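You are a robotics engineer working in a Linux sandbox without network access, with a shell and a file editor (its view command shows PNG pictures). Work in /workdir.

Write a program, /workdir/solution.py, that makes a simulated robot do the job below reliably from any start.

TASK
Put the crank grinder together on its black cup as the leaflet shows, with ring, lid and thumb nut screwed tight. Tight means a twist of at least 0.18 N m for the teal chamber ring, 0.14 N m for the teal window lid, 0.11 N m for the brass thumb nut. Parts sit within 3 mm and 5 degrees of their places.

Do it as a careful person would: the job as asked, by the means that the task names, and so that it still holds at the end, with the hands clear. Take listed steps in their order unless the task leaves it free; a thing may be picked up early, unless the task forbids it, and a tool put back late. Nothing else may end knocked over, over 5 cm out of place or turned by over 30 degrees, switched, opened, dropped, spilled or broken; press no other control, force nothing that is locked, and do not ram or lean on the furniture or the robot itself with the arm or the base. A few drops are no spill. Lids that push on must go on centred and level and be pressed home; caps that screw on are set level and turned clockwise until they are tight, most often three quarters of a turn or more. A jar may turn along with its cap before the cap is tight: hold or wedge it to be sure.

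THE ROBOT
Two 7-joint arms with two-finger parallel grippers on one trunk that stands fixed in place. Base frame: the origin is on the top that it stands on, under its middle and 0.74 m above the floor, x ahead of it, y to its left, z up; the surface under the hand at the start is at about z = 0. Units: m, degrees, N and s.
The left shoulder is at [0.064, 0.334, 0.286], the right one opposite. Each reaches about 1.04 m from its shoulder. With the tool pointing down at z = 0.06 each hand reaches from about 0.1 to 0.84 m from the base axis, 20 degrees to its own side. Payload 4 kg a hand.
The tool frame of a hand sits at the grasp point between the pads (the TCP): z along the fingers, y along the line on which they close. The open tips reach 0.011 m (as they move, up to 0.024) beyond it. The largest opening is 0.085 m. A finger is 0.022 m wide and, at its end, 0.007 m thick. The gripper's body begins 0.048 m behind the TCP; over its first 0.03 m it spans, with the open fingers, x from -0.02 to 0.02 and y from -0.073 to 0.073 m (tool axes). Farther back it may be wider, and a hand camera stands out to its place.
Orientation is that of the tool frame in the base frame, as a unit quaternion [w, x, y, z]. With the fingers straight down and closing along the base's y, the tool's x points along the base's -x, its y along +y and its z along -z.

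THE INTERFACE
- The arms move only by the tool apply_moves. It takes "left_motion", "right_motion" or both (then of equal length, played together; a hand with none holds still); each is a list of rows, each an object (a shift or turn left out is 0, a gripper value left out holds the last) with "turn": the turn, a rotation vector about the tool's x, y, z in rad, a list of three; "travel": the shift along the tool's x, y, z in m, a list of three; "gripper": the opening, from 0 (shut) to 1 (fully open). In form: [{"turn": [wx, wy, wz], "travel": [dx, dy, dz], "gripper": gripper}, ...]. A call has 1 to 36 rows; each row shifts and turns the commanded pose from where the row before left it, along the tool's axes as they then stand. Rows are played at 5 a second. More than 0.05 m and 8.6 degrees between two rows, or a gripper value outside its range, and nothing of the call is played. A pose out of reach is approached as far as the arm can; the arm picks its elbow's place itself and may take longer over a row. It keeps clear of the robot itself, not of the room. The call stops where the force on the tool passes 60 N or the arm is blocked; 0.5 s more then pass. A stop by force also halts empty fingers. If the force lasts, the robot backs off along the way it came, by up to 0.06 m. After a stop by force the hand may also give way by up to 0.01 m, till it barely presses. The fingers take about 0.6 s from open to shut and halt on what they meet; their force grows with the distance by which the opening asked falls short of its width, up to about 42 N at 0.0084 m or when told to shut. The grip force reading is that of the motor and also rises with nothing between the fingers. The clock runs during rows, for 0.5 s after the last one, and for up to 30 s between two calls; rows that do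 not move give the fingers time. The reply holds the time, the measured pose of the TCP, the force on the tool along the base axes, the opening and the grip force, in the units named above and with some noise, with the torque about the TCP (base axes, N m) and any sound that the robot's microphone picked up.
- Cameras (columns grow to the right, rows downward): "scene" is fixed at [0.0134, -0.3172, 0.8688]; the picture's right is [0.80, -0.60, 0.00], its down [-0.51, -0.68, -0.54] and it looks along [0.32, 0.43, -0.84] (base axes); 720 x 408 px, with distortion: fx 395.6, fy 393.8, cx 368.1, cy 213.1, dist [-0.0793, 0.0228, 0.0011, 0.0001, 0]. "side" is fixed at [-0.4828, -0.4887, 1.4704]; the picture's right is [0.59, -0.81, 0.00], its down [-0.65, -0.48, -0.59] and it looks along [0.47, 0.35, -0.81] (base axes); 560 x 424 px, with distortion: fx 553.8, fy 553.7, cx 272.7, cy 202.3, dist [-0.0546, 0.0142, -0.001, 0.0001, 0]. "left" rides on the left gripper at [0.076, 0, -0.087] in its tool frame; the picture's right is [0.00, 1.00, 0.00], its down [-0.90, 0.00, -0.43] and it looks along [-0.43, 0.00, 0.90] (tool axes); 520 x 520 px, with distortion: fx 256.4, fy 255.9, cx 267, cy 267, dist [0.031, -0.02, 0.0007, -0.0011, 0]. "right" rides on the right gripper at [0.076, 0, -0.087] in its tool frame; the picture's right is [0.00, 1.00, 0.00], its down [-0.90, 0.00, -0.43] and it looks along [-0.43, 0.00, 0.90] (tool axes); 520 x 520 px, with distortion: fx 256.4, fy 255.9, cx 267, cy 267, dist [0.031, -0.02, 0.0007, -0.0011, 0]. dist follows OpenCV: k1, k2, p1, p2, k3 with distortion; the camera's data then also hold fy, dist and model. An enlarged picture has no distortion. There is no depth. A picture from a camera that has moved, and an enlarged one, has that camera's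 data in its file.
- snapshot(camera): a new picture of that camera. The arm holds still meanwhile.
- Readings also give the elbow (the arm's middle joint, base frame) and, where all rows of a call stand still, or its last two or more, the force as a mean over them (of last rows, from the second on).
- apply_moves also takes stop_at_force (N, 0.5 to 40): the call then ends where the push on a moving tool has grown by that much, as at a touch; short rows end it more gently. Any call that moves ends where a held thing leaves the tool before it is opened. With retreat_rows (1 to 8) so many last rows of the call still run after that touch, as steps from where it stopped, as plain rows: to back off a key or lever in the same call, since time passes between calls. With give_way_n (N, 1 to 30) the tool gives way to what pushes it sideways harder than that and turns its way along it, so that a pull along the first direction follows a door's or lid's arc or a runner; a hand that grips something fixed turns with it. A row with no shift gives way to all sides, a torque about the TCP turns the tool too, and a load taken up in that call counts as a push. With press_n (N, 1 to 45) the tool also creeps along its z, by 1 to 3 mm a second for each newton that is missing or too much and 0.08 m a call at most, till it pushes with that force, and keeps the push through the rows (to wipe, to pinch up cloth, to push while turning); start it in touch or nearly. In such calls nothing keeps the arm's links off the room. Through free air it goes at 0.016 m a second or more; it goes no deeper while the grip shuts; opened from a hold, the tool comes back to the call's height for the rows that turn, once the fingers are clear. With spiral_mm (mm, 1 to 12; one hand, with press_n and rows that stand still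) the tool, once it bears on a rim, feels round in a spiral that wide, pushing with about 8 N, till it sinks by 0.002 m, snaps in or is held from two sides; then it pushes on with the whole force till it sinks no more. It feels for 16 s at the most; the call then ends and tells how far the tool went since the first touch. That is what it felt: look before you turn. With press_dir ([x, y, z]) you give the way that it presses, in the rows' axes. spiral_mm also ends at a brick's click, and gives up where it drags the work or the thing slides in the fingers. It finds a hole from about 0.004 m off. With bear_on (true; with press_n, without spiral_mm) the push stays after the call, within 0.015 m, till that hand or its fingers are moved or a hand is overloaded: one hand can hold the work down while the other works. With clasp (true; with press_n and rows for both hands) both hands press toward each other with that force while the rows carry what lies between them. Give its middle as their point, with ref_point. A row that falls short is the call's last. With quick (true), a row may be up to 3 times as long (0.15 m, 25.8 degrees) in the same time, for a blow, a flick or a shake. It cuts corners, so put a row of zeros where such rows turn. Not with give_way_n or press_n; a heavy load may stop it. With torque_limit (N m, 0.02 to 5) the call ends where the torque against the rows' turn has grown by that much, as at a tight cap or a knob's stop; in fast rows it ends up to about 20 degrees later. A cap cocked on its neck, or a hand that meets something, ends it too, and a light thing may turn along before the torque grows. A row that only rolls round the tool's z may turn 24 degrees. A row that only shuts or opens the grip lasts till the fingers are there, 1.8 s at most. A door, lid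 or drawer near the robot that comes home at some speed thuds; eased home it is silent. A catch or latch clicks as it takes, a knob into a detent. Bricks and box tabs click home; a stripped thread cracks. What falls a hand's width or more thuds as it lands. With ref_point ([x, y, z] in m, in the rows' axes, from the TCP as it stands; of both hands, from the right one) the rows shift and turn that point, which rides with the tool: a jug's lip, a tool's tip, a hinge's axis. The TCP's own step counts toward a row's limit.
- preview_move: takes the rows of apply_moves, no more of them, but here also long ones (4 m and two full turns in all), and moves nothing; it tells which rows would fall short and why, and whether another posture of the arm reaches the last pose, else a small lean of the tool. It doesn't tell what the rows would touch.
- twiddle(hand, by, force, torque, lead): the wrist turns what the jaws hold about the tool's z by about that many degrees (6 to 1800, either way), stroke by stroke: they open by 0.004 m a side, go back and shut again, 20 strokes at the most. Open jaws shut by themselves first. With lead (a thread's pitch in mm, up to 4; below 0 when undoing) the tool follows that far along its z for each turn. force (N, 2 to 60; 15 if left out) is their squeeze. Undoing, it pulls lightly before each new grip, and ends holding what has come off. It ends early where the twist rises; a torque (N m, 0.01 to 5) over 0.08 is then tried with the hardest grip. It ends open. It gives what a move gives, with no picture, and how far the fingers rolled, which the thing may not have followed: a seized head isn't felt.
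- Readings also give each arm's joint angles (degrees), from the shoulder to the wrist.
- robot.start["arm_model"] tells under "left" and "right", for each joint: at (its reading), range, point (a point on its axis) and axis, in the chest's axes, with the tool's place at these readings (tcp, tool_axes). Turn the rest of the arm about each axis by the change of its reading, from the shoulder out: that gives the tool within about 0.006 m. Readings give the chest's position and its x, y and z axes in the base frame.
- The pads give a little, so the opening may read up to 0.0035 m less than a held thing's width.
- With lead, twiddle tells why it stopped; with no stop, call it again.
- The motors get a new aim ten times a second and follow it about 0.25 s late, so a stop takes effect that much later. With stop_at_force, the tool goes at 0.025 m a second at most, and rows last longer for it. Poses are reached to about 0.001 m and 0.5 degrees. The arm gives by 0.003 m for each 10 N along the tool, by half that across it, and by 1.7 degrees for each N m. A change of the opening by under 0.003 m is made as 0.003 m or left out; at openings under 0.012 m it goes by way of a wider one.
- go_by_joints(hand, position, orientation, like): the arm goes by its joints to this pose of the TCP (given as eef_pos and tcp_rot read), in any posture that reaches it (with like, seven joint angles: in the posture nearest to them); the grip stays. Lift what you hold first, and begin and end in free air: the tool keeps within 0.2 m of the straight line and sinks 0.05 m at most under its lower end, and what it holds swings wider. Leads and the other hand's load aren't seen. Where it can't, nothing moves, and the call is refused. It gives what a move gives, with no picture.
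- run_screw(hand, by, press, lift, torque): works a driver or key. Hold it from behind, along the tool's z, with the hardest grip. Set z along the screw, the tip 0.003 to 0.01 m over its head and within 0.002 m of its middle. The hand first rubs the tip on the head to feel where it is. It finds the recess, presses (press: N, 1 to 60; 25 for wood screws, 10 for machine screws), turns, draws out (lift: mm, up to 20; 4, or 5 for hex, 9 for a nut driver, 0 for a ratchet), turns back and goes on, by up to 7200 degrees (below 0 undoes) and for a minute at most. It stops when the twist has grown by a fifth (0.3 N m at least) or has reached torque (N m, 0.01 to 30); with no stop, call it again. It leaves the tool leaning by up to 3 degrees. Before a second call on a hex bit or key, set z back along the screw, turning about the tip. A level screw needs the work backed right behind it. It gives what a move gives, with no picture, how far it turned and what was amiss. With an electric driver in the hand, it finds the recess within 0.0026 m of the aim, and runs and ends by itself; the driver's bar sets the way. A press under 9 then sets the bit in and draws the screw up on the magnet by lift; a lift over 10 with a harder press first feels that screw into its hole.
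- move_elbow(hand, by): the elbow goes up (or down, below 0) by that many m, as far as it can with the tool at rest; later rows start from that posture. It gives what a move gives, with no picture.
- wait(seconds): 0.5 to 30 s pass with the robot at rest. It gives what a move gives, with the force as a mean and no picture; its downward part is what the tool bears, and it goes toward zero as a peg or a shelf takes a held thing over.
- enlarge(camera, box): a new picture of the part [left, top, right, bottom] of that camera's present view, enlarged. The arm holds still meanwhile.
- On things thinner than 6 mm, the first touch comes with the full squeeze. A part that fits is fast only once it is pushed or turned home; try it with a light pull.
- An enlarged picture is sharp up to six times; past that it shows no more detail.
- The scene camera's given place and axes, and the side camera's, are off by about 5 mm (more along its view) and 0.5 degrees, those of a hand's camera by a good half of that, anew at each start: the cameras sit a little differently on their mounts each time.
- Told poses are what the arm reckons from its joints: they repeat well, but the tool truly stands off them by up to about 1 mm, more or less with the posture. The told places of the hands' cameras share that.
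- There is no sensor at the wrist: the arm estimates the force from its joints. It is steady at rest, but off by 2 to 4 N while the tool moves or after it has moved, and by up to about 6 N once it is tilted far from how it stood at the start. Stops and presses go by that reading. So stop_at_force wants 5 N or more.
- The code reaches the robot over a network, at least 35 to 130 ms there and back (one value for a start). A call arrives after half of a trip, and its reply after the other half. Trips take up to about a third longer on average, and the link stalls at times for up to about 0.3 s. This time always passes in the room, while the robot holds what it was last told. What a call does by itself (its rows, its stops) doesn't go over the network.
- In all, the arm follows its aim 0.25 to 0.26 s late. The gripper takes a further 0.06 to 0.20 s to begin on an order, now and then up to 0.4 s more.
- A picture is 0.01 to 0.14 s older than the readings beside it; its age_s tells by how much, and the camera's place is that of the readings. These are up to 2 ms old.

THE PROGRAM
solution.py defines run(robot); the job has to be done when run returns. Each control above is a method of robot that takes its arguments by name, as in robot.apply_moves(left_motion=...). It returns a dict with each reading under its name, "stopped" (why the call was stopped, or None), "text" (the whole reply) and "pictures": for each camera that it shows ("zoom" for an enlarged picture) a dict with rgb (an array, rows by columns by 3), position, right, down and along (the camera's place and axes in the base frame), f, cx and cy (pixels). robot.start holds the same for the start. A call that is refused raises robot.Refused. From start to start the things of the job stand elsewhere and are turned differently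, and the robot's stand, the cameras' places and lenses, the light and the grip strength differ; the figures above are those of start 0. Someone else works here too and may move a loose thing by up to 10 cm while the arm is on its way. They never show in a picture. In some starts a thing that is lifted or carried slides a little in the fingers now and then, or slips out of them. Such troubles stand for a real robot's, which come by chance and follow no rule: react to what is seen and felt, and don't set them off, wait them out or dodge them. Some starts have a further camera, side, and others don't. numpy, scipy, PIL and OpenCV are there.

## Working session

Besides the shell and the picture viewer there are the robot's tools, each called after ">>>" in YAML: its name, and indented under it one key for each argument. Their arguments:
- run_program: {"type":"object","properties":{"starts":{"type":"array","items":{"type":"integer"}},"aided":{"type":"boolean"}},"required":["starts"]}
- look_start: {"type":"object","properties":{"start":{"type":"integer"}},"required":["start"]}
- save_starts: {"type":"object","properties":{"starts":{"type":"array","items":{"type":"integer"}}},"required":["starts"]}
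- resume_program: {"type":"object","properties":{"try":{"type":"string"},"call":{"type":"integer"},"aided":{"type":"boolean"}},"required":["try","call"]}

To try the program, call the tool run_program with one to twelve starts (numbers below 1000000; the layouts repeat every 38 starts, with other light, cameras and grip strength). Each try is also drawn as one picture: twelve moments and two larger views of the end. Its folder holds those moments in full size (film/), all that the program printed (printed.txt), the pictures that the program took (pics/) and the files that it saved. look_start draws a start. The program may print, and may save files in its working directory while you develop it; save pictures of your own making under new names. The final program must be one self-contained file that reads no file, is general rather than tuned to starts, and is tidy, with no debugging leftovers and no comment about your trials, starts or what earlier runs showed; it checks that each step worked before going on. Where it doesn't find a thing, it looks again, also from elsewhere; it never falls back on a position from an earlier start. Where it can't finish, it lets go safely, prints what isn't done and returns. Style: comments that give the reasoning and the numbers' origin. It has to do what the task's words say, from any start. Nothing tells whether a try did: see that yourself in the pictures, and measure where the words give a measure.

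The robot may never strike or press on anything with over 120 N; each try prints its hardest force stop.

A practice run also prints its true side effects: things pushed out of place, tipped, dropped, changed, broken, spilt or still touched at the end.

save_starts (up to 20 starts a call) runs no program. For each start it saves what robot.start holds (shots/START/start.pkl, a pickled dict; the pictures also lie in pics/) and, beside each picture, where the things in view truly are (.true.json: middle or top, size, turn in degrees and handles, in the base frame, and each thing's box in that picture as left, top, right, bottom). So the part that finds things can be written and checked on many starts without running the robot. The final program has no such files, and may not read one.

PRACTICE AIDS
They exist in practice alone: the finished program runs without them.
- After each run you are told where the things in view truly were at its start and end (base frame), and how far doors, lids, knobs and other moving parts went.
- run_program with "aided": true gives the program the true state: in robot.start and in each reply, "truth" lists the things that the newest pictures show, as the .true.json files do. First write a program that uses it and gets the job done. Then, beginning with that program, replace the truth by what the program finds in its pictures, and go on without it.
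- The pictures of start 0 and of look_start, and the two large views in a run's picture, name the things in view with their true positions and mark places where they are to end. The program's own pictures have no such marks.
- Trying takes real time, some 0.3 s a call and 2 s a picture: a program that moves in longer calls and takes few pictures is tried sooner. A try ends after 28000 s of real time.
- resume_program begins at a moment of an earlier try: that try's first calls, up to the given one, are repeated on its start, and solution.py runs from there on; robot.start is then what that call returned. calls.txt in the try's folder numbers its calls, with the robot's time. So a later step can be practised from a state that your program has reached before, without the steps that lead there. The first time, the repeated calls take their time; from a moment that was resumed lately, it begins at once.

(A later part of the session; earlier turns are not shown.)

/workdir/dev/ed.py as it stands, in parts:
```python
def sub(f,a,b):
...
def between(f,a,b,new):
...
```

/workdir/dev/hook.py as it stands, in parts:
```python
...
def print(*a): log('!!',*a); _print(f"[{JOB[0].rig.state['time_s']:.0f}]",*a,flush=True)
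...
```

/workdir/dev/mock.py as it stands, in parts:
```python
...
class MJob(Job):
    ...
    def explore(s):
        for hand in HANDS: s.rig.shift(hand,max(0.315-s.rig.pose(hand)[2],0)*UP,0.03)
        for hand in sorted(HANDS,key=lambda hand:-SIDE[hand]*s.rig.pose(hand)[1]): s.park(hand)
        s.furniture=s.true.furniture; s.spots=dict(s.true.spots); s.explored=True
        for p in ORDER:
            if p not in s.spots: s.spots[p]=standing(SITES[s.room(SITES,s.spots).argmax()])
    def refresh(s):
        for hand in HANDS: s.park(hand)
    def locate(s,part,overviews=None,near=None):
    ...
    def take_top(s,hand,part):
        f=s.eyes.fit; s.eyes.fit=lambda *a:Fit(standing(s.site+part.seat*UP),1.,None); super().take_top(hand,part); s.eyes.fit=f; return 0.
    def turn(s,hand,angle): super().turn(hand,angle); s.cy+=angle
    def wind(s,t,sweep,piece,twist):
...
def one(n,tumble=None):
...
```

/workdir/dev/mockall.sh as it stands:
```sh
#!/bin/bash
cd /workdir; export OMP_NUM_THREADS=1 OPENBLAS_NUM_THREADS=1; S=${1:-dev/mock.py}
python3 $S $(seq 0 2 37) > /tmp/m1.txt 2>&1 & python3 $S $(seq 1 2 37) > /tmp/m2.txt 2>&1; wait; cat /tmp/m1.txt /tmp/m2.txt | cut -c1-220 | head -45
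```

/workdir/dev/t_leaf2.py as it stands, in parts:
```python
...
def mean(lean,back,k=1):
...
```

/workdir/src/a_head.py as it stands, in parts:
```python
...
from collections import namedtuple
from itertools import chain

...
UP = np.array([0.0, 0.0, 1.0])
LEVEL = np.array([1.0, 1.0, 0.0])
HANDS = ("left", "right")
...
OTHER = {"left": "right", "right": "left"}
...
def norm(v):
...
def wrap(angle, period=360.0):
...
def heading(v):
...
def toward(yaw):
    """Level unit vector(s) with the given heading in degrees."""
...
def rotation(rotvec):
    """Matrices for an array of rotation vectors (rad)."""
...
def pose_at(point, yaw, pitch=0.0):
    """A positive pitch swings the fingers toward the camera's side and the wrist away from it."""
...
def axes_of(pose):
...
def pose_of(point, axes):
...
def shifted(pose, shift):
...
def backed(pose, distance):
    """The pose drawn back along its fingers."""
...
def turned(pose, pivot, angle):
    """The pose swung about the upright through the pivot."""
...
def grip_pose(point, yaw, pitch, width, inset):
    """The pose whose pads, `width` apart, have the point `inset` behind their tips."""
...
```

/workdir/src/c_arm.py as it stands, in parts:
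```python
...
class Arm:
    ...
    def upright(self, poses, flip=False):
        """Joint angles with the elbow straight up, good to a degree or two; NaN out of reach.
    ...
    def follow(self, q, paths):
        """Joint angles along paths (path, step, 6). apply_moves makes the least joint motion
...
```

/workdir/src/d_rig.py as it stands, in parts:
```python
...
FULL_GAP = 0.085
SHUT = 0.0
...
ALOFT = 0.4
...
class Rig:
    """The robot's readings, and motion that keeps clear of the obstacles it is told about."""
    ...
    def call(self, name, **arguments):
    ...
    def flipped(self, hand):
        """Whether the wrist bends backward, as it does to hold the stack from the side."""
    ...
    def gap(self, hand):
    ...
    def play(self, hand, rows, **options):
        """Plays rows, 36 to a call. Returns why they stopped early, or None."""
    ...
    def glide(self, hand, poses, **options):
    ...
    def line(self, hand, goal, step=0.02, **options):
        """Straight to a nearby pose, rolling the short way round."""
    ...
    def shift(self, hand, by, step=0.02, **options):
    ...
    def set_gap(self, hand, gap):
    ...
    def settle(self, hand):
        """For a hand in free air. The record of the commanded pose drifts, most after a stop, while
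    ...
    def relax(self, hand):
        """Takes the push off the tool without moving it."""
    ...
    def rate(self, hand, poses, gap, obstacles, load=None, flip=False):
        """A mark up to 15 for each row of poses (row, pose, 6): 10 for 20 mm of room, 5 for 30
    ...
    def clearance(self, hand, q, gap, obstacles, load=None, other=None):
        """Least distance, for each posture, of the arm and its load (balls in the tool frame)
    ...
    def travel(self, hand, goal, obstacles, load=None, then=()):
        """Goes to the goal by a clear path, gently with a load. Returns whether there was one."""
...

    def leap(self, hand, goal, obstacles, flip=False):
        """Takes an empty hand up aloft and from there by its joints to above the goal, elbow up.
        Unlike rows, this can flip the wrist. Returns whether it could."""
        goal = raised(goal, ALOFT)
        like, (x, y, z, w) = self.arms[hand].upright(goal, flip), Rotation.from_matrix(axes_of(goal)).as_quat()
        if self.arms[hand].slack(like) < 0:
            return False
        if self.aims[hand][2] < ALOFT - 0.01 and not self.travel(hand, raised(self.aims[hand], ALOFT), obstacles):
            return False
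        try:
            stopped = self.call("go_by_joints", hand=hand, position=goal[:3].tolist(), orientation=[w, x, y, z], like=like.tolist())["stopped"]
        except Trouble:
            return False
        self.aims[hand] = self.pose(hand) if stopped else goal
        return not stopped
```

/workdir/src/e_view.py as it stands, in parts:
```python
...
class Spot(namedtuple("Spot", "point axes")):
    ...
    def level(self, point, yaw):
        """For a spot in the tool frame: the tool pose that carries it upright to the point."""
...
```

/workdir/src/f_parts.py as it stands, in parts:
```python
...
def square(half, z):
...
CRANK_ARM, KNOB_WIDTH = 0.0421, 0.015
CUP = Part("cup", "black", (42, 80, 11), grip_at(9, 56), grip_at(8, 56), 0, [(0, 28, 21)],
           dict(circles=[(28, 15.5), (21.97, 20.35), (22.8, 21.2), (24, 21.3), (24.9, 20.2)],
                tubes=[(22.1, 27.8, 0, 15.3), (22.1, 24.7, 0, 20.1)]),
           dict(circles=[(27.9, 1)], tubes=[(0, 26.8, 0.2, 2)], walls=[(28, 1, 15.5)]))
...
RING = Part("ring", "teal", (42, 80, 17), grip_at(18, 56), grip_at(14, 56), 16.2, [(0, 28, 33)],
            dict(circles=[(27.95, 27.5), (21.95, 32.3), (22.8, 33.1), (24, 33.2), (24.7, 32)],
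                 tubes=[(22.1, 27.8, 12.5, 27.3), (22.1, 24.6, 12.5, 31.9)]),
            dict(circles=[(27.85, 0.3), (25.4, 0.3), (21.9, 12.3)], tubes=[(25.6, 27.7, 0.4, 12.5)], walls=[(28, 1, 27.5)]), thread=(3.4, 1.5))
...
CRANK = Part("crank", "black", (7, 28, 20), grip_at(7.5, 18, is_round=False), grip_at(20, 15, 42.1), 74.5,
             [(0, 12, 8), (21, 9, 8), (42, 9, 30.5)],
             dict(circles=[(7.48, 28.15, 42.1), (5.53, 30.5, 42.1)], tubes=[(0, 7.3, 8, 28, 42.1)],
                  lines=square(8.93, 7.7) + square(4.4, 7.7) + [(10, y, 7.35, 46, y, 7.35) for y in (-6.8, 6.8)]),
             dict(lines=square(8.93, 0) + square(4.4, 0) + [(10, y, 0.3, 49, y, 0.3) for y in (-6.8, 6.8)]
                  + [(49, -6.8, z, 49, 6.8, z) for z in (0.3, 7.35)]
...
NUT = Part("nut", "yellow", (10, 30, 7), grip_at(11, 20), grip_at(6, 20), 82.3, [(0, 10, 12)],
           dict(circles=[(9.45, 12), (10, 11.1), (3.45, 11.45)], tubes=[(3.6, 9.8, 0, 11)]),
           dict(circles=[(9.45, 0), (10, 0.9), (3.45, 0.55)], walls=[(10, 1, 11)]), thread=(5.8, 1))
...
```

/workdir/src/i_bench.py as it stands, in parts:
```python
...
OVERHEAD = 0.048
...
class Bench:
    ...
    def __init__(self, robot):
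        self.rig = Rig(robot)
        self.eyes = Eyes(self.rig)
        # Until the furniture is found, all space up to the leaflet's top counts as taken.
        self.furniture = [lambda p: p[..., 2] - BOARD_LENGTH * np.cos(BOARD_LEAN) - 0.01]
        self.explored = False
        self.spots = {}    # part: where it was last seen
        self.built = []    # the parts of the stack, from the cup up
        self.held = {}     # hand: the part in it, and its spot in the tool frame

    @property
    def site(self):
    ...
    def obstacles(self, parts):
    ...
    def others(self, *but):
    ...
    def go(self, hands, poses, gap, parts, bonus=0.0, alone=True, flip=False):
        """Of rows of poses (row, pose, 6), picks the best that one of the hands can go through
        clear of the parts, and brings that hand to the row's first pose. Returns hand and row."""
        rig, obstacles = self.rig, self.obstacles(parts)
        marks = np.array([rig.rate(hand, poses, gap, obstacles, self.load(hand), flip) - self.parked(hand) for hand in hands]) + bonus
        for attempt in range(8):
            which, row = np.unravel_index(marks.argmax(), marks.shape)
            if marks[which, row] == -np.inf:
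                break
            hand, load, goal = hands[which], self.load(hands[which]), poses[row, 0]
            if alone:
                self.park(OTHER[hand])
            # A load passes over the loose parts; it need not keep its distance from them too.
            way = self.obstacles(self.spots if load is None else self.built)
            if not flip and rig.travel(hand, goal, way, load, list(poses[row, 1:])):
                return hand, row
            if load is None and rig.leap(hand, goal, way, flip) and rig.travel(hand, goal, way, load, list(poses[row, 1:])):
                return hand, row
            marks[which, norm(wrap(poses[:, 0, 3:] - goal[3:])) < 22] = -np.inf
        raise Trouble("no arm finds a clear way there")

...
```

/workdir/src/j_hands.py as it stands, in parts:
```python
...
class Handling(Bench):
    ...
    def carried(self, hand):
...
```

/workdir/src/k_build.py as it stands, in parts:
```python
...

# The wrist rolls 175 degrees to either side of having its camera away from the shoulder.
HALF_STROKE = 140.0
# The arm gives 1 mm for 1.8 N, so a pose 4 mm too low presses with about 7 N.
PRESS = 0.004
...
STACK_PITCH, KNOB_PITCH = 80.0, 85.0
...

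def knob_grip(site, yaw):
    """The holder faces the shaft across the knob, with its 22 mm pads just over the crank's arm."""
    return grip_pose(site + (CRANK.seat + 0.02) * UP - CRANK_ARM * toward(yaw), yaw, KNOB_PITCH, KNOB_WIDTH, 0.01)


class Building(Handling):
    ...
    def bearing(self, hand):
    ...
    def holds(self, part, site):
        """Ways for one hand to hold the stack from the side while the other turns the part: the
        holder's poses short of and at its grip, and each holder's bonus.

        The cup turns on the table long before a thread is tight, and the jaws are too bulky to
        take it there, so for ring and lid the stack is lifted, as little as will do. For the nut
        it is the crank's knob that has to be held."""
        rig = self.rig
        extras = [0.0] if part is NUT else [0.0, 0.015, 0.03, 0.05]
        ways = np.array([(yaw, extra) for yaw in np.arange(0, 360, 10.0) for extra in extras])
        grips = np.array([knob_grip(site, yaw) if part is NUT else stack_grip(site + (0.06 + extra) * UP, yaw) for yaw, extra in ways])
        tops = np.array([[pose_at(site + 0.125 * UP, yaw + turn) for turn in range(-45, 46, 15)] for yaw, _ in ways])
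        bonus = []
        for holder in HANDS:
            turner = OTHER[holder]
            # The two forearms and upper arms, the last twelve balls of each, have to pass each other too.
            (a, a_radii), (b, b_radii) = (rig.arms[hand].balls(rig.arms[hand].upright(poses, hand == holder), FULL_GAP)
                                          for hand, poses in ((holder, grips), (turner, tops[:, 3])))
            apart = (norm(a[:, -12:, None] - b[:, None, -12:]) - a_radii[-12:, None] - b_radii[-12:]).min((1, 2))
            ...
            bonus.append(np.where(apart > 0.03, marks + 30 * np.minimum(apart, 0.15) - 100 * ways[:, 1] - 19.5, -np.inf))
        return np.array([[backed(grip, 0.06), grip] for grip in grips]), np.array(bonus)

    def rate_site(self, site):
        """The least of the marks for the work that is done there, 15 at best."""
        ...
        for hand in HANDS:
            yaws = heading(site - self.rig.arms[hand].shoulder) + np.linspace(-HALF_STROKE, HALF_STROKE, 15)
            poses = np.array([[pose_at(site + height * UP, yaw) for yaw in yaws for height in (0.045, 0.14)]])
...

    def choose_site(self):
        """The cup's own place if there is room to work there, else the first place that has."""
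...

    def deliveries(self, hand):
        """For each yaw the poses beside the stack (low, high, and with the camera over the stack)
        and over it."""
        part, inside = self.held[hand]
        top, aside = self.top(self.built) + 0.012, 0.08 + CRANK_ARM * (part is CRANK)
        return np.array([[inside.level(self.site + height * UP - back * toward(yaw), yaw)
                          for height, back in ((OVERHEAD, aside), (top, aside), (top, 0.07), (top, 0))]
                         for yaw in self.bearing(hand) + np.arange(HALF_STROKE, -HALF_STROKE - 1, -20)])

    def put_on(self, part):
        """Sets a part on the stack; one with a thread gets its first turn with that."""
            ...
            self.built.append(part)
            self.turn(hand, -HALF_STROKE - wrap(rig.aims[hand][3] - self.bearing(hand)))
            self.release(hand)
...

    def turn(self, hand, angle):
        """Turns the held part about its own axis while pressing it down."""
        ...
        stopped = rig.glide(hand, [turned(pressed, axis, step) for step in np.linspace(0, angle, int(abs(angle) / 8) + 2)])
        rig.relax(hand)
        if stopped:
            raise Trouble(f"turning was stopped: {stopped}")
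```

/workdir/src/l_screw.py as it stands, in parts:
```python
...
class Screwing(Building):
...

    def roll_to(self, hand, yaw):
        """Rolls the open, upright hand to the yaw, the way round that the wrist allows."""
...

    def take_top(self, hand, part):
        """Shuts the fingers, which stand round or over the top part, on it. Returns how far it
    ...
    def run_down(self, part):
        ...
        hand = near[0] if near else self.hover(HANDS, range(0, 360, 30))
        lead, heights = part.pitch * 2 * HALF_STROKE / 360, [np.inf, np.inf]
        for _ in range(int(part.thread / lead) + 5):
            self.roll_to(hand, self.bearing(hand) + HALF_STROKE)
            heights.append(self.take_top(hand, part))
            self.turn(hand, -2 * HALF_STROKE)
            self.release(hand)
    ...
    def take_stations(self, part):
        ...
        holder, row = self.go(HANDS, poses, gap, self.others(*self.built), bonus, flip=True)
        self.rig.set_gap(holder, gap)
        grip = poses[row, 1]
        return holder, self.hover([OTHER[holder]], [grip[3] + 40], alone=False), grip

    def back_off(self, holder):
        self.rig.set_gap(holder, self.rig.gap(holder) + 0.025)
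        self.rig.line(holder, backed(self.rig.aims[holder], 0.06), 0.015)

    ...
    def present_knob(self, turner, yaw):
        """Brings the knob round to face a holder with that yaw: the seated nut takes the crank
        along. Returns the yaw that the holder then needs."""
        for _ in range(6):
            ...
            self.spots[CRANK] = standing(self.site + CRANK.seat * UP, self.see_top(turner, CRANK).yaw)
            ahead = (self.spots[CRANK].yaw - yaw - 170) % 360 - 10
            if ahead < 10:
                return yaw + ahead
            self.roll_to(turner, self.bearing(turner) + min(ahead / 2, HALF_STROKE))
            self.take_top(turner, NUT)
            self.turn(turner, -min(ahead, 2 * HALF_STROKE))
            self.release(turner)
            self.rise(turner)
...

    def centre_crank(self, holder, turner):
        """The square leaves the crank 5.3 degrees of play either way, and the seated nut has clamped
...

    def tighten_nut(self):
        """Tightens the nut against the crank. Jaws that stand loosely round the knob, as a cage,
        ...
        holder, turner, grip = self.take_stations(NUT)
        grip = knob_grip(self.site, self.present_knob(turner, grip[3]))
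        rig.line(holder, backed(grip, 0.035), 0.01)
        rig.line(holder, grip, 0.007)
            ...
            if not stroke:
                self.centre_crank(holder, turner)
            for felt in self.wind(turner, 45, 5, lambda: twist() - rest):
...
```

```bash
cd /workdir && grep -h -E "^\[[0-9]+\] +(go|##|site)" runs/034_start13/log.txt | cut -c1-140 | head -70; ls runs | tail -12; cat dev/aid.py | head -20
```

```text
[61]   go right [  0.312   0.      0.074 -77.499   0.161   0.018] q [  51   33   -2  111    2   36 -132]
[63]   go right [  0.314  -0.002   0.074 -77.499   0.161   0.018] q [  50   33   -2  111    2   36 -131]
[67]   go right [ 0.249 -0.026  0.07  22.26  -0.45  -0.088] q [ 38  33 -28 121  28  33 -64]
[70]   go right [ 0.313 -0.002  0.135 22.26  -0.044  0.225] q [ 29  31 -33 106  22  49 -51]
[74]   go right [  0.313  -0.001   0.076 122.614  -0.211  -0.146] q [ 18  47 -54 109  49  51  25]
[93]   go left [  0.313  -0.001   0.075 177.365   0.232   0.109] q [ 36  36 -24 110  23  39 109]
[97]   go left [  0.304   0.068   0.07  -82.458  -0.248   0.065] q [ 48  29   2 122  -3  29  39]
[99]   go left [  0.313  -0.      0.135 -82.458  -0.259   0.227] q [ 54  27   3 107  -2  46  32]
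[103]   go left [ 0.314 -0.     0.074 17.492  0.244 -0.078] q [ 73  36  30 111 -26  40 -45]
[119]   go right [ 0.205  0.261  0.101 -0.117 -0.09  25.07 ] q [ 51  65 -40  52  12  78 -77]
[127]   go right [ -0.065   0.226   0.099 140.014  16.111  18.956] q [ 59  56 -62  98  56  37   1]
[133]   go right [ 0.314 -0.001  0.117  0.     0.229  0.344] q [ 31  32 -30 108  21  46 -72]
[142]   go left [ 0.186 -0.188  0.11  -0.115 -0.    -0.229] q [ 57  47 -36  84  30  59 -99]
[152]   go right [ 0.316  0.128  0.11  -0.115  0.114 -0.229] q [ 42  45 -32  86  27  57 -82]
[155]   go right [ 0.056  0.128  0.114 -0.115  0.114 -0.229] q [  70   37  -31  100   24   50 -112]
[158]   go right [ 0.193  0.092  0.12   0.229 -0.115  0.229] q [ 50  36 -33 102  24  50 -94]
[161]   go right [ 0.451  0.064  0.106  0.229 -0.115  0.229] q [ 28  49 -32  78  27  61 -65]
[161] ## place_cup [] call 94
[161] site [ 0.22 -0.08  0.  ] cup [0.165  0.2595 0.    ]
[165]   go right [ 0.166  0.261  0.076 -0.229  0.114 -0.115] q [ 66  55 -29  68  27  62 -97]
[180]   go right [   0.221   -0.08     0.072 -149.982   -0.03     0.111] q [  8  56 -80 131  68  62  80]
[187] ## put_on ['screen'] call 111
[193]   go right [ -0.095   0.249   0.075 -49.936   9.027   7.696] q [ 69  75 -83  82  79  74 160]
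[210]   go right [ 0.424 -0.039  0.075  0.23   0.206 11.707] q [ 13  49 -36  89  22  59 -54]
[220]   go right [ 0.42  -0.038  0.077 -0.115 -0.115  0.   ] q [ 18  42 -32 100  30  47 -65]
[233]   go right [   0.296   -0.056    0.075 -162.752   -0.278    0.305] q [  4  58 -76 119  65  65  84]
[247] ## put_on ['ring'] call 149
[248]   go right [   0.315   -0.006    0.075 -159.964    0.246   -0.073] q [ 10  60 -74 110  65  67  90]
[258]   go right [   0.296   -0.056    0.081 -162.281   -0.018    0.113] q [  4  56 -76 119  64  64  86]
[277] ## run_down ['ring'] call 168
[340] ## tighten ['ring'] call 203
[355]   go right [  0.287  -0.08    0.122 180.      0.     80.183] q [  2  84 -53  71   2 106 128]
[365]   go left [   0.218   -0.08     0.078 -139.867   -0.186    0.176] q [ 45  41 -36 105  33  45  41]
[419] ## put_on ['plate'] call 250
[424]   go left [ 0.185 -0.192  0.077 -0.229 -0.001 -0.344] q [  57   50  -35   84   33   56 -101]
[435]   go left [ 0.168 -0.143  0.075 50.927 -0.049  0.103] q [  62   42  -23   96   21   46 -146]
[444] ## put_on ['rotor'] call 270
[453]   go right [ 0.315  0.123  0.078 -0.115 -0.344 -0.114] q [ 47  45 -24  88  22  51 -78]
[466]   go right [   0.295   -0.057    0.086 -162.168    0.131   -0.095] q [  4  53 -74 119  62  61  88]
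[477] ## put_on ['lid'] call 292
[481]   go right [   0.056    0.126    0.076 -140.014    0.225   -0.284] q [ 53  58 -67 101  60  65  79]
[493]   go right [   0.295   -0.057    0.075 -162.394   -0.244    0.078] q [  5  53 -71 119  62  59  88]
[516] ## run_down ['lid'] call 312
[579] ## tighten ['lid'] call 347
[594]   go right [  0.287  -0.082   0.122 179.552   0.188  79.86 ] q [  4  81 -47  71  -2 106 132]
[604]   go left [   0.218   -0.081    0.123 -140.014    0.078   -0.215] q [ 47  35 -33 102  24  50  49]
[657] ## put_on ['crank'] call 395
[661]   go right [  0.208   0.049   0.08  -69.89    0.     -0.   ] q [  56   34  -18  112   16   38 -154]
[676]   go right [   0.335   -0.048    0.074 -162.508   -0.017    0.113] q [  2  62 -78 113  68  70  89]
[689] ## put_on ['nut'] call 415
[696]   go right [  0.453   0.061   0.08  -20.036   0.153   0.206] q [ 32  49 -23  80  21  55 -80]
[707]   go right [  0.18   -0.012   0.076 -62.163  -0.039   0.157] q [  60   28  -12  124   11   29 -142]
[719] ## run_down ['nut'] call 434
[896] ## tighten_nut [] call 535
[909]   go right [  0.104  -0.123   0.102  19.971  29.108 -79.768] q [  29 -112 -107  132  -36   55  -83]
[915]   go left [ 0.21  -0.084  0.135 60.001  0.198  0.115] q [  49   33  -31  102   21   51 -149]
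034_start16
034_start2
034_start21
034_start29
034_start39
034_start65
035_start13
035_start4
035_start54
036_start13
036_start4
036_start54

import pickle, time
np.set_printoptions(precision=4, suppress=True, linewidth=170)
def thing(T,n): return [t for t in T if n in t['name']][0]
NAMES=['cup','screen','ring','plate','rotor','lid','crank','nut']
def true_furniture(T):
    out=[]
    for t in T:
        c=np.array(t['centre'])
        if t['name']=='leaflet': out.append(easel(c*[1,1,0]-0.099*toward(t['yaw']+90.),t['yaw']+90.))
        if 'carton' in t['name']: out.append(block(c,float(t['yaw']),t['size']))
    return out
def dump(pic,name,**extra):
    cv2.imwrite(name+'.png',pic['rgb'][:,:,::-1]); d={k:v for k,v in pic.items() if k!='rgb'}; d.update(extra); pickle.dump(d,open(name+'.pk','wb'))
```

```bash
cd /workdir && grep -n -B6 -A6 move_elbow dev/src_old2/d_rig.py | cut -c1-200; cat dev/e10.py | cut -c1-200 | head -30; grep -h -A1 move_elbow runs/029_start38/calls.txt | cut -c1-200 | head -8; ls runs | head -60 | tr '\n' ' '
```

```text
218-        For a hand high in free air."""
219-        like, (x, y, z, w) = self.arms[hand].upright(self.aims[hand]), Rotation.from_matrix(axes_of(self.aims[hand])).as_quat()
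220-        if abs(self.joints(hand)[2]) > 25:
221-            try:
222-                self.call("go_by_joints", hand=hand, position=self.aims[hand][:3].tolist(), orientation=[w, x, y, z], like=like.tolist())
223-            except Trouble:
224:                self.call("move_elbow", hand=hand, by=0.3)
def run(robot):
    g=Rig(robot); T=robot.start['truth']; obs=[lambda p:p[...,2]-0.28]; t0=time.time()
    def err(h): d=g.pose(h)-g.aims[h]; d[3]=wrap(d[3]); return np.round(d*[1000,1000,1000,1,1,1],1)
    def go(h,pose):
        try: g.travel(h,pose,obs)
        except Trouble as e: print('TROUBLE',h,pose,e,g.joints(h)); return False
        E.append(err(h)); return True
    E=[]
    for h in HANDS: g.shift(h,[0,0,max(0,0.40-g.pose(h)[2])],0.04); E.append(err(h))
    for h in HANDS:
        q=g.joints(h); t=g.state['time_s']
        try: o=g.call('move_elbow',hand=h,by=0.3); print(h,q,'->',g.joints(h),round(g.state['time_s']-t,1),o['stopped'],err(h))
        except Trouble as e: print(e)
    park=lambda s,pitch:pose_at([0.36,0.46*s,0.40],0.,pitch)
    sides=sorted((('left',1),('right',-1)),key=lambda k:-k[1]*g.pose(k[0])[1])
    for h,s in sides: go(h,park(s,-20))
    for h,s in sides:
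        for i,p in enumerate((park(s,-20),pose_at([0.27,0.15*s,0.40],0,-15),pose_at([0.33,0.12*s,0.40],0,20),park(s,15))):
            if i and not go(h,p): continue
            o=g.call('snapshot',camera=h); dump(o['pictures'][h],f'survey_{h}{i}',truth=o['truth'],pose=g.pose(h),joints={k:g.joints(k) for k in HANDS})
    g.set_gap('left',0); print('grip',g.state['left_grip_force'],'err',np.abs(E).mean(0).round(2),np.abs(E).max(0),E[-1],'real',round(time.time()-t0))
3 4.7 s move_elbow
4 5.6 s move_elbow
5 5.7 s preview_move
003_start0 004_start0 005_start0 006_start0 007_start0 008_start18 008_start4 008_start9 009_start4 010_start4 011_start4 012_start4 013_start4 014_start4 015_start4 016_start4 017_start4 018_start4 019_start4 020_start4 021_start4 022_start4 023_start4 024_start4 025_start4 026_start4 027_start4 028_start4 029_start38 029_start39 029_start40 029_start45 029_start51 029_start54 029_start59 029_start61 029_start65 029_start66 029_start67 029_start75 030_start4 031_start4 032_start4 033_start4 034_start0 034_start13 034_start16 034_start2 034_start21 034_start29 034_start39 034_start65 035_start13 035_start4 035_start54 036_start13 036_start4 036_start54 
```

```bash
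cd /workdir && for n in 38 39 40 45 51 54; do grep -h -E "^(left|right) \[" runs/029_start$n/printed.txt | cut -c1-200; done
```

```text
left [-53.2  24.8 -82.7  79.4  24.4  96.5 153.9] -> [-41.   13.4 -53.   79.6  10.4  92.1 168.9] 1.9 None [ 0.3 -0.3 -0.1  0.   0.   0. ]
right [ 21.2  24.8 -23.2  59.6   9.7  97.2 138.8] -> [ 21.2  24.8 -23.2  59.6   9.7  97.2 138.8] 0.9 None [ 0.2  0.  -0.3  0.   0.   0. ]
left [-47.2  22.2 -74.2  77.9  21.4  95.3 156.3] -> [-39.4  15.7 -56.1  78.1  13.   92.9 165. ] 1.4 None [-0.2  0.   0.3  0.   0.   0. ]
right [ 26.7  25.8 -16.3  57.1   7.1  97.9 139.5] -> [ 26.7  25.8 -16.3  57.1   7.1  97.9 139.5] 0.9 None [-0.7  0.1 -0.2  0.   0.   0. ]
left [-10.3  28.3 -50.8  61.8  21.8  98.8 146.6] -> [  3.2  23.  -22.8  62.2   8.7  96.3 156.6] 1.8 None [ 0.1 -0.3 -0.1  0.   0.   0. ]
right [ -9.1  16.6 -45.8  75.   11.8  93.2 145.2] -> [  2.9  13.6 -27.5  75.4   6.2  92.4 150.6] 1.5 None [-0.1 -0.3  0.3  0.   0.  -0.1]
left [ 12.3  22.2 -30.6  64.8  11.2  95.8 140.1] -> [ 26.2  19.8  -7.2  65.4   2.4  95.  147.2] 1.7 None [-0.1  0.2 -0.1  0.   0.   0. ]
right [-25.7  22.8 -56.1  70.7  18.9  95.8 153.7] -> [ -2.   15.8 -16.   71.5   4.4  93.3 166.8] 2.2 None [ 0.1  0.1  0.1  0.  -0.1  0. ]
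left [ -25.4   25.9   24.1   57.2  -10.3   98.9 -134.5] -> [ -25.4   25.9   24.1   57.2  -10.3   98.9 -134.5] 0.9 None [-0.2 -0.3  0.2  0.   0.  -0. ]
right [ 50.1  25.    0.   57.3   0.   97.6 129.9] -> [ 50.1  24.9   0.   57.3   0.   97.6 129.9] 0.9 None [-0.6 -0.4  0.   0.   0.   0. ]
left [  23.6   20.6   51.7   70.6  -16.1   96.  -155.4] -> [  17.2   18.8   40.6   70.3  -12.1   95.1 -159.2] 1.3 None [0.1 0.  0.  0.  0.  0. ]
right [ 45.1  19.8  -1.2  65.1   0.4  95.1 133.8] -> [ 45.1  19.8  -1.2  65.1   0.4  95.1 133.8] 0.8 None [ 0.  -0.2  0.1  0.   0.   0. ]
```

```bash
cd /workdir && cp -r src dev/src_old4 && cat dev/ed.py && python3 - <<'EOF'
import sys; sys.path.insert(0,'dev')
from ed import *
s=open('/workdir/src/d_rig.py').read()
i=s.index('    def leap(')
s=s[:i]+'''    def ascent(self, hand, pose, q, obstacles):
        """The best straight way aloft from a pose and posture: the pose and posture at its end, and
        whether it is clear. A level hand has to tip as it rises, or its wrist would bend too far."""
        arm, paths = self.arms[hand], []
        out = toward(heading(pose[:3] - arm.shoulder))
        for tip, away in product((0, 20, 40), (0, 0.1, -0.1)):
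            axes = rotation(np.radians(tip) * np.cross(out, UP)) @ axes_of(pose)
            top = pose_of(pose[:3] * LEVEL + away * out + (ALOFT + arm.lengths[2] * max(axes[2, 2], 0)) * UP, axes)
            top[3] = pose[3] + wrap(top[3] - pose[3])
            paths.append(np.linspace(pose, top, 25))
        joints = arm.follow(q, np.array(paths))[:, 1:]
        slack, room = arm.slack(joints), self.clearance(hand, joints, self.gap(hand), obstacles)
        # A degree to a joint limit counts like a millimetre of room.
        marks = np.minimum(np.minimum(slack, 1000 * room), 20)
        best = np.argmax(marks.min(1) + marks.mean(1) - 0.01 * np.arange(len(paths)))
        return paths[best][-1], joints[best, -1], marks[best].min() > 0

    def leap(self, hand, goal, obstacles, then=(), flip=False):
        """Takes an empty hand aloft, by its joints to above the goal, and down to that, where its
        elbow is then on top. Unlike rows, this can flip the wrist. Returns whether it could."""
        entry, like, clear = self.ascent(hand, goal, np.nan_to_num(self.arms[hand].upright(goal, flip)), obstacles)
        if not clear:
            return False
        if self.aims[hand][2] < ALOFT - 0.01:
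            if not self.travel(hand, self.ascent(hand, self.aims[hand], self.joints(hand), obstacles)[0], obstacles):
                return False
        x, y, z, w = Rotation.from_matrix(axes_of(entry)).as_quat()
        try:
            stopped = self.call("go_by_joints", hand=hand, position=entry[:3].tolist(), orientation=[w, x, y, z], like=like.tolist())["stopped"]
        except Trouble:
            return False
        self.aims[hand] = self.pose(hand) if stopped else pose_of(entry[:3], axes_of(entry))
        return self.travel(hand, goal, obstacles, then=then)

    def roll_room(self, hand, obstacles):
        """How many degrees the hand can roll where it stands: counter-clockwise, and clockwise."""
        arm, pose, angles = self.arms[hand], self.aims[hand], np.arange(0, 440, 8.0)
        q = arm.follow(self.joints(hand), np.array([[turned(pose, pose[:3], sense * angle) for angle in angles] for sense in (1, -1)]))
        marks = np.minimum(arm.slack(q), 1000 * self.clearance(hand, q, self.gap(hand), obstacles))
        good = marks > min(6, marks[0, 0] - 1)
        return angles[good.cumprod(1).sum(1) - 1]
'''
open('/workdir/src/d_rig.py','w').write(s)
sub('a_head.py','from itertools import chain','from itertools import chain, product')
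sub('i_bench.py','''            if load is None and rig.leap(hand, goal, way, flip) and rig.travel(hand, goal, way, load, list(poses[row, 1:])):''','''            if load is None and rig.leap(hand, goal, way, list(poses[row, 1:]), flip):''')
sub('i_bench.py','''        self.held = {}     # hand: the part in it, and its spot in the tool frame
''','''        self.held = {}     # hand: the part in it, and its spot in the tool frame
        self.stations = {}    # hand that holds the stack from the side: the pose it came in from
''')
sub('k_build.py','''# The wrist rolls 175 degrees to either side of having its camera away from the shoulder.
HALF_STROKE = 140.0''','''# The wrist rolls 175 degrees to either side of having its camera away from the shoulder.
STROKE = 280.0''')
sub('k_build.py','''def knob_grip(site, yaw):
    """The holder faces the shaft across the knob, with its 22 mm pads just over the crank's arm."""
    return grip_pose(site + (CRANK.seat + 0.02) * UP - CRANK_ARM * toward(yaw), yaw, KNOB_PITCH, KNOB_WIDTH, 0.01)''','''def knob_grip(site, yaw, ahead=0.0):
    """The holder faces the shaft across the knob, with its 22 mm pads just over the crank's arm.
    The knob may stand some degrees ahead of that line, counter-clockwise."""
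    return grip_pose(site + (CRANK.seat + 0.02) * UP - CRANK_ARM * toward(yaw + ahead), yaw, KNOB_PITCH, KNOB_WIDTH, 0.01)''')
sub('k_build.py','''        return np.array([[backed(grip, 0.06), grip] for grip in grips]), np.array(bonus)''','''        # The grip is tried 12 mm to either side as well: the knob or the stack may stand that far off.
        aside = 0.012 * toward(ways[:, 0] + 90)
        return np.array([[backed(grip, 0.06), grip, shifted(grip, by), shifted(grip, -by)] for grip, by in zip(grips, aside)]), np.array(bonus)''')
sub('k_build.py','np.linspace(-HALF_STROKE, HALF_STROKE, 15)','STROKE * np.linspace(-0.5, 0.5, 15)')
between('k_build.py','''    def deliveries(self, hand):''','''    def put_on(self, part):''','''    def deliveries(self, hand):
        """For each yaw the poses beside the stack (low, high, and with the camera over the stack)
        and over it, where the crank may need 45 degrees either way to meet its square."""
        part, inside = self.held[hand]
        top, aside, swing = self.top(self.built) + 0.012, 0.08 + CRANK_ARM * (part is CRANK), 45 * (part is CRANK)
        return np.array([[inside.level(self.site + height * UP - back * toward(yaw), yaw + turn) for height, back, turn in
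                          ((OVERHEAD, aside, 0), (top, aside, 0), (top, 0.07, 0), (top, 0, swing), (top, 0, -swing))]
                         for yaw in self.bearing(hand) + (STROKE / 2 - swing) * np.linspace(1, -1, 15)])

''')
sub('k_build.py','self.turn(hand, -HALF_STROKE - wrap(rig.aims[hand][3] - self.bearing(hand)))','self.turn(hand, STROKE)')
between('k_build.py','''    def turn(self, hand, angle):''','''        rig.relax(hand)
        if stopped:''','''    def roll_room(self, hand):
        return self.rig.roll_room(hand, self.obstacles(self.others(*self.built)))

    def turn(self, hand, angle):
        """Turns the held part clockwise about its own axis, as far as the wrist allows, and presses it down."""
        rig, axis = self.rig, self.carried(hand).point
        angle = min(angle, self.roll_room(hand)[1])
        pressed = shifted(rig.aims[hand], -PRESS * UP)
        stopped = rig.glide(hand, [turned(pressed, axis, -step) for step in np.linspace(0, angle, int(angle / 8) + 2)])
''')
between('l_screw.py','''    def roll_to(self, hand, yaw):''','''    def take_top(self, hand, part):''','''    def roll(self, hand, angle):
        """Rolls the open hand counter-clockwise, in the longer rows that a plain roll may have."""
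        count = int(abs(angle) / 20) + 1
        self.rig.play(hand, [{"turn": [0.0, 0.0, -np.radians(angle) / count]}] * count + [{}])
        self.rig.settle(hand)

    def roll_to(self, hand, yaw):
        self.roll(hand, wrap(yaw - self.rig.aims[hand][3]))

    def rewind(self, hand, stroke):
        """Sets the open hand upright and rolls it so that a stroke lies in the middle of its range."""
        self.rig.line(hand, pose_at(self.rig.aims[hand][:3], self.rig.aims[hand][3]))
        back, ahead = self.roll_room(hand)
        self.roll(hand, min((back - ahead + stroke) / 2, back))

    def hover(self, hands, yaws, alone=True):
        """Brings one of the hands over the stack, at one of the yaws, with room for 90 degrees clockwise."""
        point = self.site + (self.top(self.built) + 0.03) * UP
        poses = np.array([[pose_at(point, yaw + turn) for turn in (0, 5, -45, -90)] for yaw in yaws])
        return self.go(hands, poses, FULL_GAP, self.spots, alone=alone)[0]

''')
sub('l_screw.py','part.pitch * 2 * HALF_STROKE / 360','part.pitch * STROKE / 360')
sub('l_screw.py','self.roll_to(hand, self.bearing(hand) + HALF_STROKE)','self.rewind(hand, STROKE)')
sub('l_screw.py','self.turn(hand, -2 * HALF_STROKE)','self.turn(hand, STROKE)')
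sub('l_screw.py','''        self.rig.set_gap(holder, gap)
        grip = poses[row, 1]
''','''        self.rig.set_gap(holder, gap)
        self.stations[holder], grip = poses[row, :2]
''')
sub('l_screw.py','self.rig.line(holder, backed(self.rig.aims[holder], 0.06), 0.015)','self.rig.line(holder, self.stations.pop(holder), 0.015)')
sub('l_screw.py','''        along. Returns the yaw that the holder then needs."""''','''        along. Returns by how many degrees it is still ahead."""''')
sub('l_screw.py','''            ahead = (self.spots[CRANK].yaw - yaw - 170) % 360 - 10
            if ahead < 10:
                return yaw + ahead
            self.roll_to(turner, self.bearing(turner) + min(ahead / 2, HALF_STROKE))
            self.take_top(turner, NUT)
            self.turn(turner, -min(ahead, 2 * HALF_STROKE))
''','''            # The aim is 5 degrees past the holder, since centring the crank brings the knob back.
            ahead = (self.spots[CRANK].yaw - yaw - 165) % 360 - 15
            if ahead < 5:
                self.hover([turner], [yaw + 40], alone=False)
                return ahead
            self.rewind(turner, min(ahead + 5, STROKE))
            self.take_top(turner, NUT)
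            self.turn(turner, min(ahead + 5, STROKE))
''')
between('l_screw.py','''    def centre_crank(self, holder, turner):''','''    def tighten_nut(self):''','''    def centre_crank(self, holder, turner, cage):
        """The square leaves the crank 5.3 degrees of play either way, and the seated nut has clamped
        it at the clockwise end. So the nut is eased and, while it presses the rotor still, the holder
        goes to `cage`: 5.4 degrees take up its own slack, 4 move the crank, tightening adds the rest."""
        rig = self.rig
        rig.shift(turner, -PRESS * UP)
        rig.glide(turner, [turned(rig.aims[turner], self.site, angle) for angle in np.linspace(0, 30, 8)[1:]])
        rig.line(holder, cage, 0.001)

''')
sub('l_screw.py','''        grip = knob_grip(self.site, self.present_knob(turner, grip[3]))
''','''        ahead = self.present_knob(turner, grip[3])
        grip, cage = (knob_grip(self.site, grip[3], ahead + more) for more in (0, 9.5))
''')
sub('l_screw.py','self.centre_crank(holder, turner)','self.centre_crank(holder, turner, cage)')
sub('m_job.py','''        for hand in HANDS:
            if rig.flipped(hand):
                # A holder may bear the lifted stack, so the turner takes that over first.
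                if OTHER[hand] in self.held:
                    rig.set_gap(OTHER[hand], SHUT)
                self.back_off(hand)
''','''        for hand in list(self.stations):
            # A holder may bear the lifted stack, so the turner takes that over first.
            if OTHER[hand] in self.held:
                rig.set_gap(OTHER[hand], SHUT)
            self.back_off(hand)
''')
EOF
grep -n HALF_STROKE src/*.py; sed -i 's/def turn(s,hand,angle): super().turn(hand,angle); s.cy+=angle/def turn(s,hand,angle):\n        a=min(angle,s.roll_room(hand)[1]); super().turn(hand,angle); s.cy-=a\n        if a<angle-60 and s.held[hand][0] in s.built and s.rig.robot.t-getattr(s,"tt",-99)<40: print(f"[{s.n} short {a:.0f}]",end=" ")\n        s.tt=s.rig.robot.t/' dev/mock.py; time dev/mockall.sh
```

```text
def sub(f,a,b):
    f='/workdir/src/'+f; s=open(f).read(); assert s.count(a)==1,(f,s.count(a),a); open(f,'w').write(s.replace(a,b))
def between(f,a,b,new):
    f='/workdir/src/'+f; s=open(f).read(); assert s.count(a)==1,(f,s.count(a),a); i=s.index(a); j=s.index(b,i) if b else len(s); open(f,'w').write(s[:i]+new+s[j:])
0ok 2ok 4 nut: no arm finds a clear way there ['tighten_nut', 'take_stations', 'hover', 'go']
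6ok 8ok 10ok 12ok 14ok 16ok 18ok 20ok 22ok 24ok 26ok 28ok 30ok 32ok 34ok 36ok 1ok 3ok 5ok 7ok 9ok 11ok 13ok 15 cup: no arm finds a clear way there ['place_cup', 'set_down', 'go']
17ok 19 ring: no arm finds a clear way there ['tighten', 'take_stations', 'go']
21ok 23ok 25ok 27  worst -0 ['put_on', 'fetch', 'pick']
29ok 31ok 33ok 35ok 37ok 
real	2m48.334s
user	5m2.860s
sys	0m1.080s
```

```bash
cd /workdir && grep -c "" src/*.py | tr '\n' ' ' && grep -n "def ascent\|def leap\|def roll_room\|def rewind\|def centre_crank" src/*.py && cat /tmp/m1.txt /tmp/m2.txt | cut -c1-200
```

```text
src/a_head.py:113 src/c_arm.py:143 src/d_rig.py:263 src/e_view.py:235 src/f_parts.py:103 src/g_eyes.py:98 src/h_survey.py:134 src/i_bench.py:264 src/j_hands.py:187 src/k_build.py:184 src/l_screw.py:192 src/m_job.py:90 src/d_rig.py:223:    def ascent(self, hand, pose, q, obstacles):
src/d_rig.py:240:    def leap(self, hand, goal, obstacles, then=(), flip=False):
src/d_rig.py:257:    def roll_room(self, hand, obstacles):
src/k_build.py:173:    def roll_room(self, hand):
src/l_screw.py:17:    def rewind(self, hand, stroke):
src/l_screw.py:142:    def centre_crank(self, holder, turner, cage):
0ok 2ok 4 nut: no arm finds a clear way there ['tighten_nut', 'take_stations', 'hover', 'go']
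6ok 8ok 10ok 12ok 14ok 16ok 18ok 20ok 22ok 24ok 26ok 28ok 30ok 32ok 34ok 36ok 1ok 3ok 5ok 7ok 9ok 11ok 13ok 15 cup: no arm finds a clear way there ['place_cup', 'set_down', 'go']
17ok 19 ring: no arm finds a clear way there ['tighten', 'take_stations', 'go']
21ok 23ok 25ok 27  worst -0 ['put_on', 'fetch', 'pick']
29ok 31ok 33ok 35ok 37ok 
```

```bash
cd /workdir
cat > dev/dbg.py <<'EOF'
import sys; sys.argv[0]='x'
exec(open('/workdir/dev/mock.py').read())
np.set_printoptions(precision=3,suppress=True,linewidth=160)
L=[]
def w(cls,name,f):
    o=getattr(cls,name)
    def g(s,*a,**k):
        r=o(s,*a,**k); L.append(f(s,r,*a,**k)); return r
    setattr(cls,name,g)
w(Rig,'travel',lambda s,r,h,goal,*a,**k:f'travel {h} {r} {goal.round(2)} q {s.joints(h).round()}')
w(Rig,'ascent',lambda s,r,h,goal,q,*a,**k:f'ascent {h} {r[2]} {goal.round(2)} q {q.round()} -> {r[0].round(2)} {r[1].round()}')
w(Rig,'rate',lambda s,r,h,*a,**k:f'rate {h} best {r.max():.1f} n {np.isfinite(r).sum()}/{len(r)}')
for n in sys.argv[2:]:
    L.clear(); j=one(int(n)); print('site',j.site if j.built else None); print('\n'.join(L[-int(sys.argv[1]):]))
EOF
export OMP_NUM_THREADS=1; python3 dev/dbg.py 9 4 15 19
```

```text
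4 nut: no arm finds a clear way there ['tighten_nut', 'take_stations', 'hover', 'go']
site [ 0.415 -0.105  0.   ]
ascent right True [  0.3   -0.46   0.4  -70.    14.1    5.13] q [-38.   3.   0.  88.  -8. 101. -33.] -> [  0.3   -0.46   0.4  -66.49  -4.47 -29.84] [-39. -25.   6. 115. -16.  66. -18.]
travel right True [  0.3   -0.46   0.4  -70.    14.1    5.13] q [-38.   3.  -0.  88.  -8. 101. -33.]
rate right best 15.0 n 25/36
rate left best 15.0 n 25/36
rate left best 15.0 n 6/36
rate right best 13.4 n 4/36
ascent left True [  0.42   0.01   0.1  270.   -85.     0.  ] q [  2.  68.   0. 118.  88. -85.   7.] -> [  0.42   0.01   0.4  270.   -85.     0.  ] [  1.  23.  -0. 119.  92. -85. -38.]
travel left True [  0.42   0.01   0.1  270.   -85.     0.  ] q [  2.  68.   0. 118.  88. -85.   7.]
rate right best -inf n 0/1
15 cup: no arm finds a clear way there ['place_cup', 'set_down', 'go']
site None
rate right best 13.9 n 27/144
rate right best 11.5 n 26/36
rate left best 15.0 n 25/36
rate left best 14.9 n 4/36
rate right best 11.8 n 5/36
rate left best 14.8 n 174/252
rate right best 14.9 n 219/252
travel right True [ 0.31  0.15  0.08 20.    0.    0.  ] q [ 45.  49. -30.  83.  28.  55. -63.]
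rate right best -inf n 0/12
19 ring: no arm finds a clear way there ['tighten', 'take_stations', 'go']
site [0.24 0.12 0.  ]
travel left True [ 0.24  0.04  0.08 90.62  0.   -0.  ] q [  64.   26.    9.  124.   -8.   30. -141.]
travel left True [  0.3    0.46   0.4   70.   -14.1    5.13] q [-154.  -17.  -92.   87.  -19.  108.   -9.]
ascent left True [  0.3    0.46   0.4   70.   -14.1    5.13] q [-37.   3.   0.  88.  -8. 101. -33.] -> [  0.3    0.46   0.4   66.48   4.42 -29.87] [-39. -25.   6. 115. -16.  66. -18.]
travel left True [  0.3    0.46   0.4   70.   -14.1    5.13] q [-38.   3.  -0.  88.  -8. 101. -33.]
rate right best 15.0 n 25/36
rate left best 12.2 n 25/36
rate left best 15.0 n 36/144
rate right best 15.0 n 13/144
ascent left False [  0.21   0.06   0.07  60.    69.28 -40.  ] q [  91.   73.    0.   82. -151. -102.   12.] -> [  0.16   0.15   0.4   85.27  45.62 -42.42] [ 105.   16.    2.  102. -150. -117.   -8.]
```

```bash
cd /workdir && python3 - <<'EOF'
import sys; sys.path.insert(0,'dev')
from ed import *
between('d_rig.py','''    def ascent(self, hand, pose, q, obstacles):''','''            top[3] = pose[3] + wrap''','''    def ascent(self, hand, pose, q, obstacles):
        """The best straight way aloft from a pose and posture: the pose and posture at its end, and
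        whether it is clear. Where the wrist would bend too far, the arm swings up at the shoulder."""
        arm, paths = self.arms[hand], []
        out = toward(heading(backed(pose, arm.lengths[2])[:3] - arm.shoulder))
        for angle, away in product((0, 15, 30, 45, 60), (0, 0.1, -0.1)):
            swing = rotation(np.radians(angle) * np.cross(out, UP))
            top = pose_of(arm.shoulder + swing @ (pose[:3] - arm.shoulder) + away * out, swing @ axes_of(pose))
            top[2] = ALOFT + arm.lengths[2] * max(axes_of(top)[2, 2], 0)
''')
sub('d_rig.py','np.minimum(np.minimum(slack, 1000 * room), 20)','np.minimum(np.minimum(slack, 1000 * room), 15)')
sub('l_screw.py','for turn in (0, 5, -45, -90)]','for turn in (0, 5, -40, -85)]')
sub('l_screw.py','with room for 90 degrees clockwise','with room for 85 degrees clockwise')
EOF
export OMP_NUM_THREADS=1; python3 dev/mock.py 4 19; cat > /tmp/t.py <<'EOF'
import sys; sys.argv[0]='x'
exec(open('/workdir/dev/mock.py').read())
np.set_printoptions(precision=3,suppress=True,linewidth=160)
for n in range(38):
    j=MJob(n); j.explore(); t=time.time(); s=j.choose_site(); t=time.time()-t; o=f'{n} {s[:2]} m {j.rate_site(s):.1f} room {j.room(s,j.others(CUP))*1000:.0f} moved {norm(s-j.site)>.001} {t:.0f}s'
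    for part,ob in ((RING,j.obstacles(j.others(CUP))),(NUT,j.furniture)):
        poses,bonus=j.holds(part,s); m=np.array([j.rig.rate(h,poses,FULL_GAP,ob,flip=True) for h in HANDS])+bonus
        o+=f' | {part.name} {m.max():.1f} n{np.isfinite(m.reshape(2,36,-1).max(2)).sum(1)}'
    if j.rate_site(s)<9.5 or j.room(s,j.others(CUP))<.05: print(o)
EOF
python3 /tmp/t.py
```

```text
4ok 19ok 0 [0.354 0.243] m 9.3 room 75 moved False 0s | ring 9.3 n[ 1 10] | nut 12.3 n[0 4]
2 [ 0.36 -0.04] m 3.5 room 83 moved True 4s | ring 12.3 n[4 4] | nut 3.5 n[1 1]
3 [ 0.28 -0.1 ] m 9.5 room 112 moved True 4s | ring 10.2 n[0 4] | nut 9.5 n[0 2]
6 [0.34 0.06] m 8.1 room 75 moved True 4s | ring 11.2 n[4 3] | nut 8.1 n[1 1]
8 [ 0.34 -0.08] m 8.7 room 85 moved True 4s | ring 11.3 n[3 4] | nut 8.7 n[1 1]
19 [0.24 0.12] m 8.0 room 67 moved True 4s | ring 8.0 n[3 0] | nut 11.0 n[2 0]
21 [0.324 0.22 ] m 7.8 room 81 moved False 4s | ring 7.8 n[0 6] | nut 10.9 n[0 3]
23 [0.36  0.248] m 9.3 room 64 moved False 0s | ring 9.5 n[ 1 10] | nut 12.0 n[0 3]
27 [0.301 0.188] m 8.4 room 89 moved False 4s | ring 9.0 n[0 2] | nut 8.4 n[0 1]
37 [ 0.22 -0.1 ] m 9.1 room 71 moved True 4s | ring 9.1 n[0 4] | nut 10.5 n[0 2]
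```

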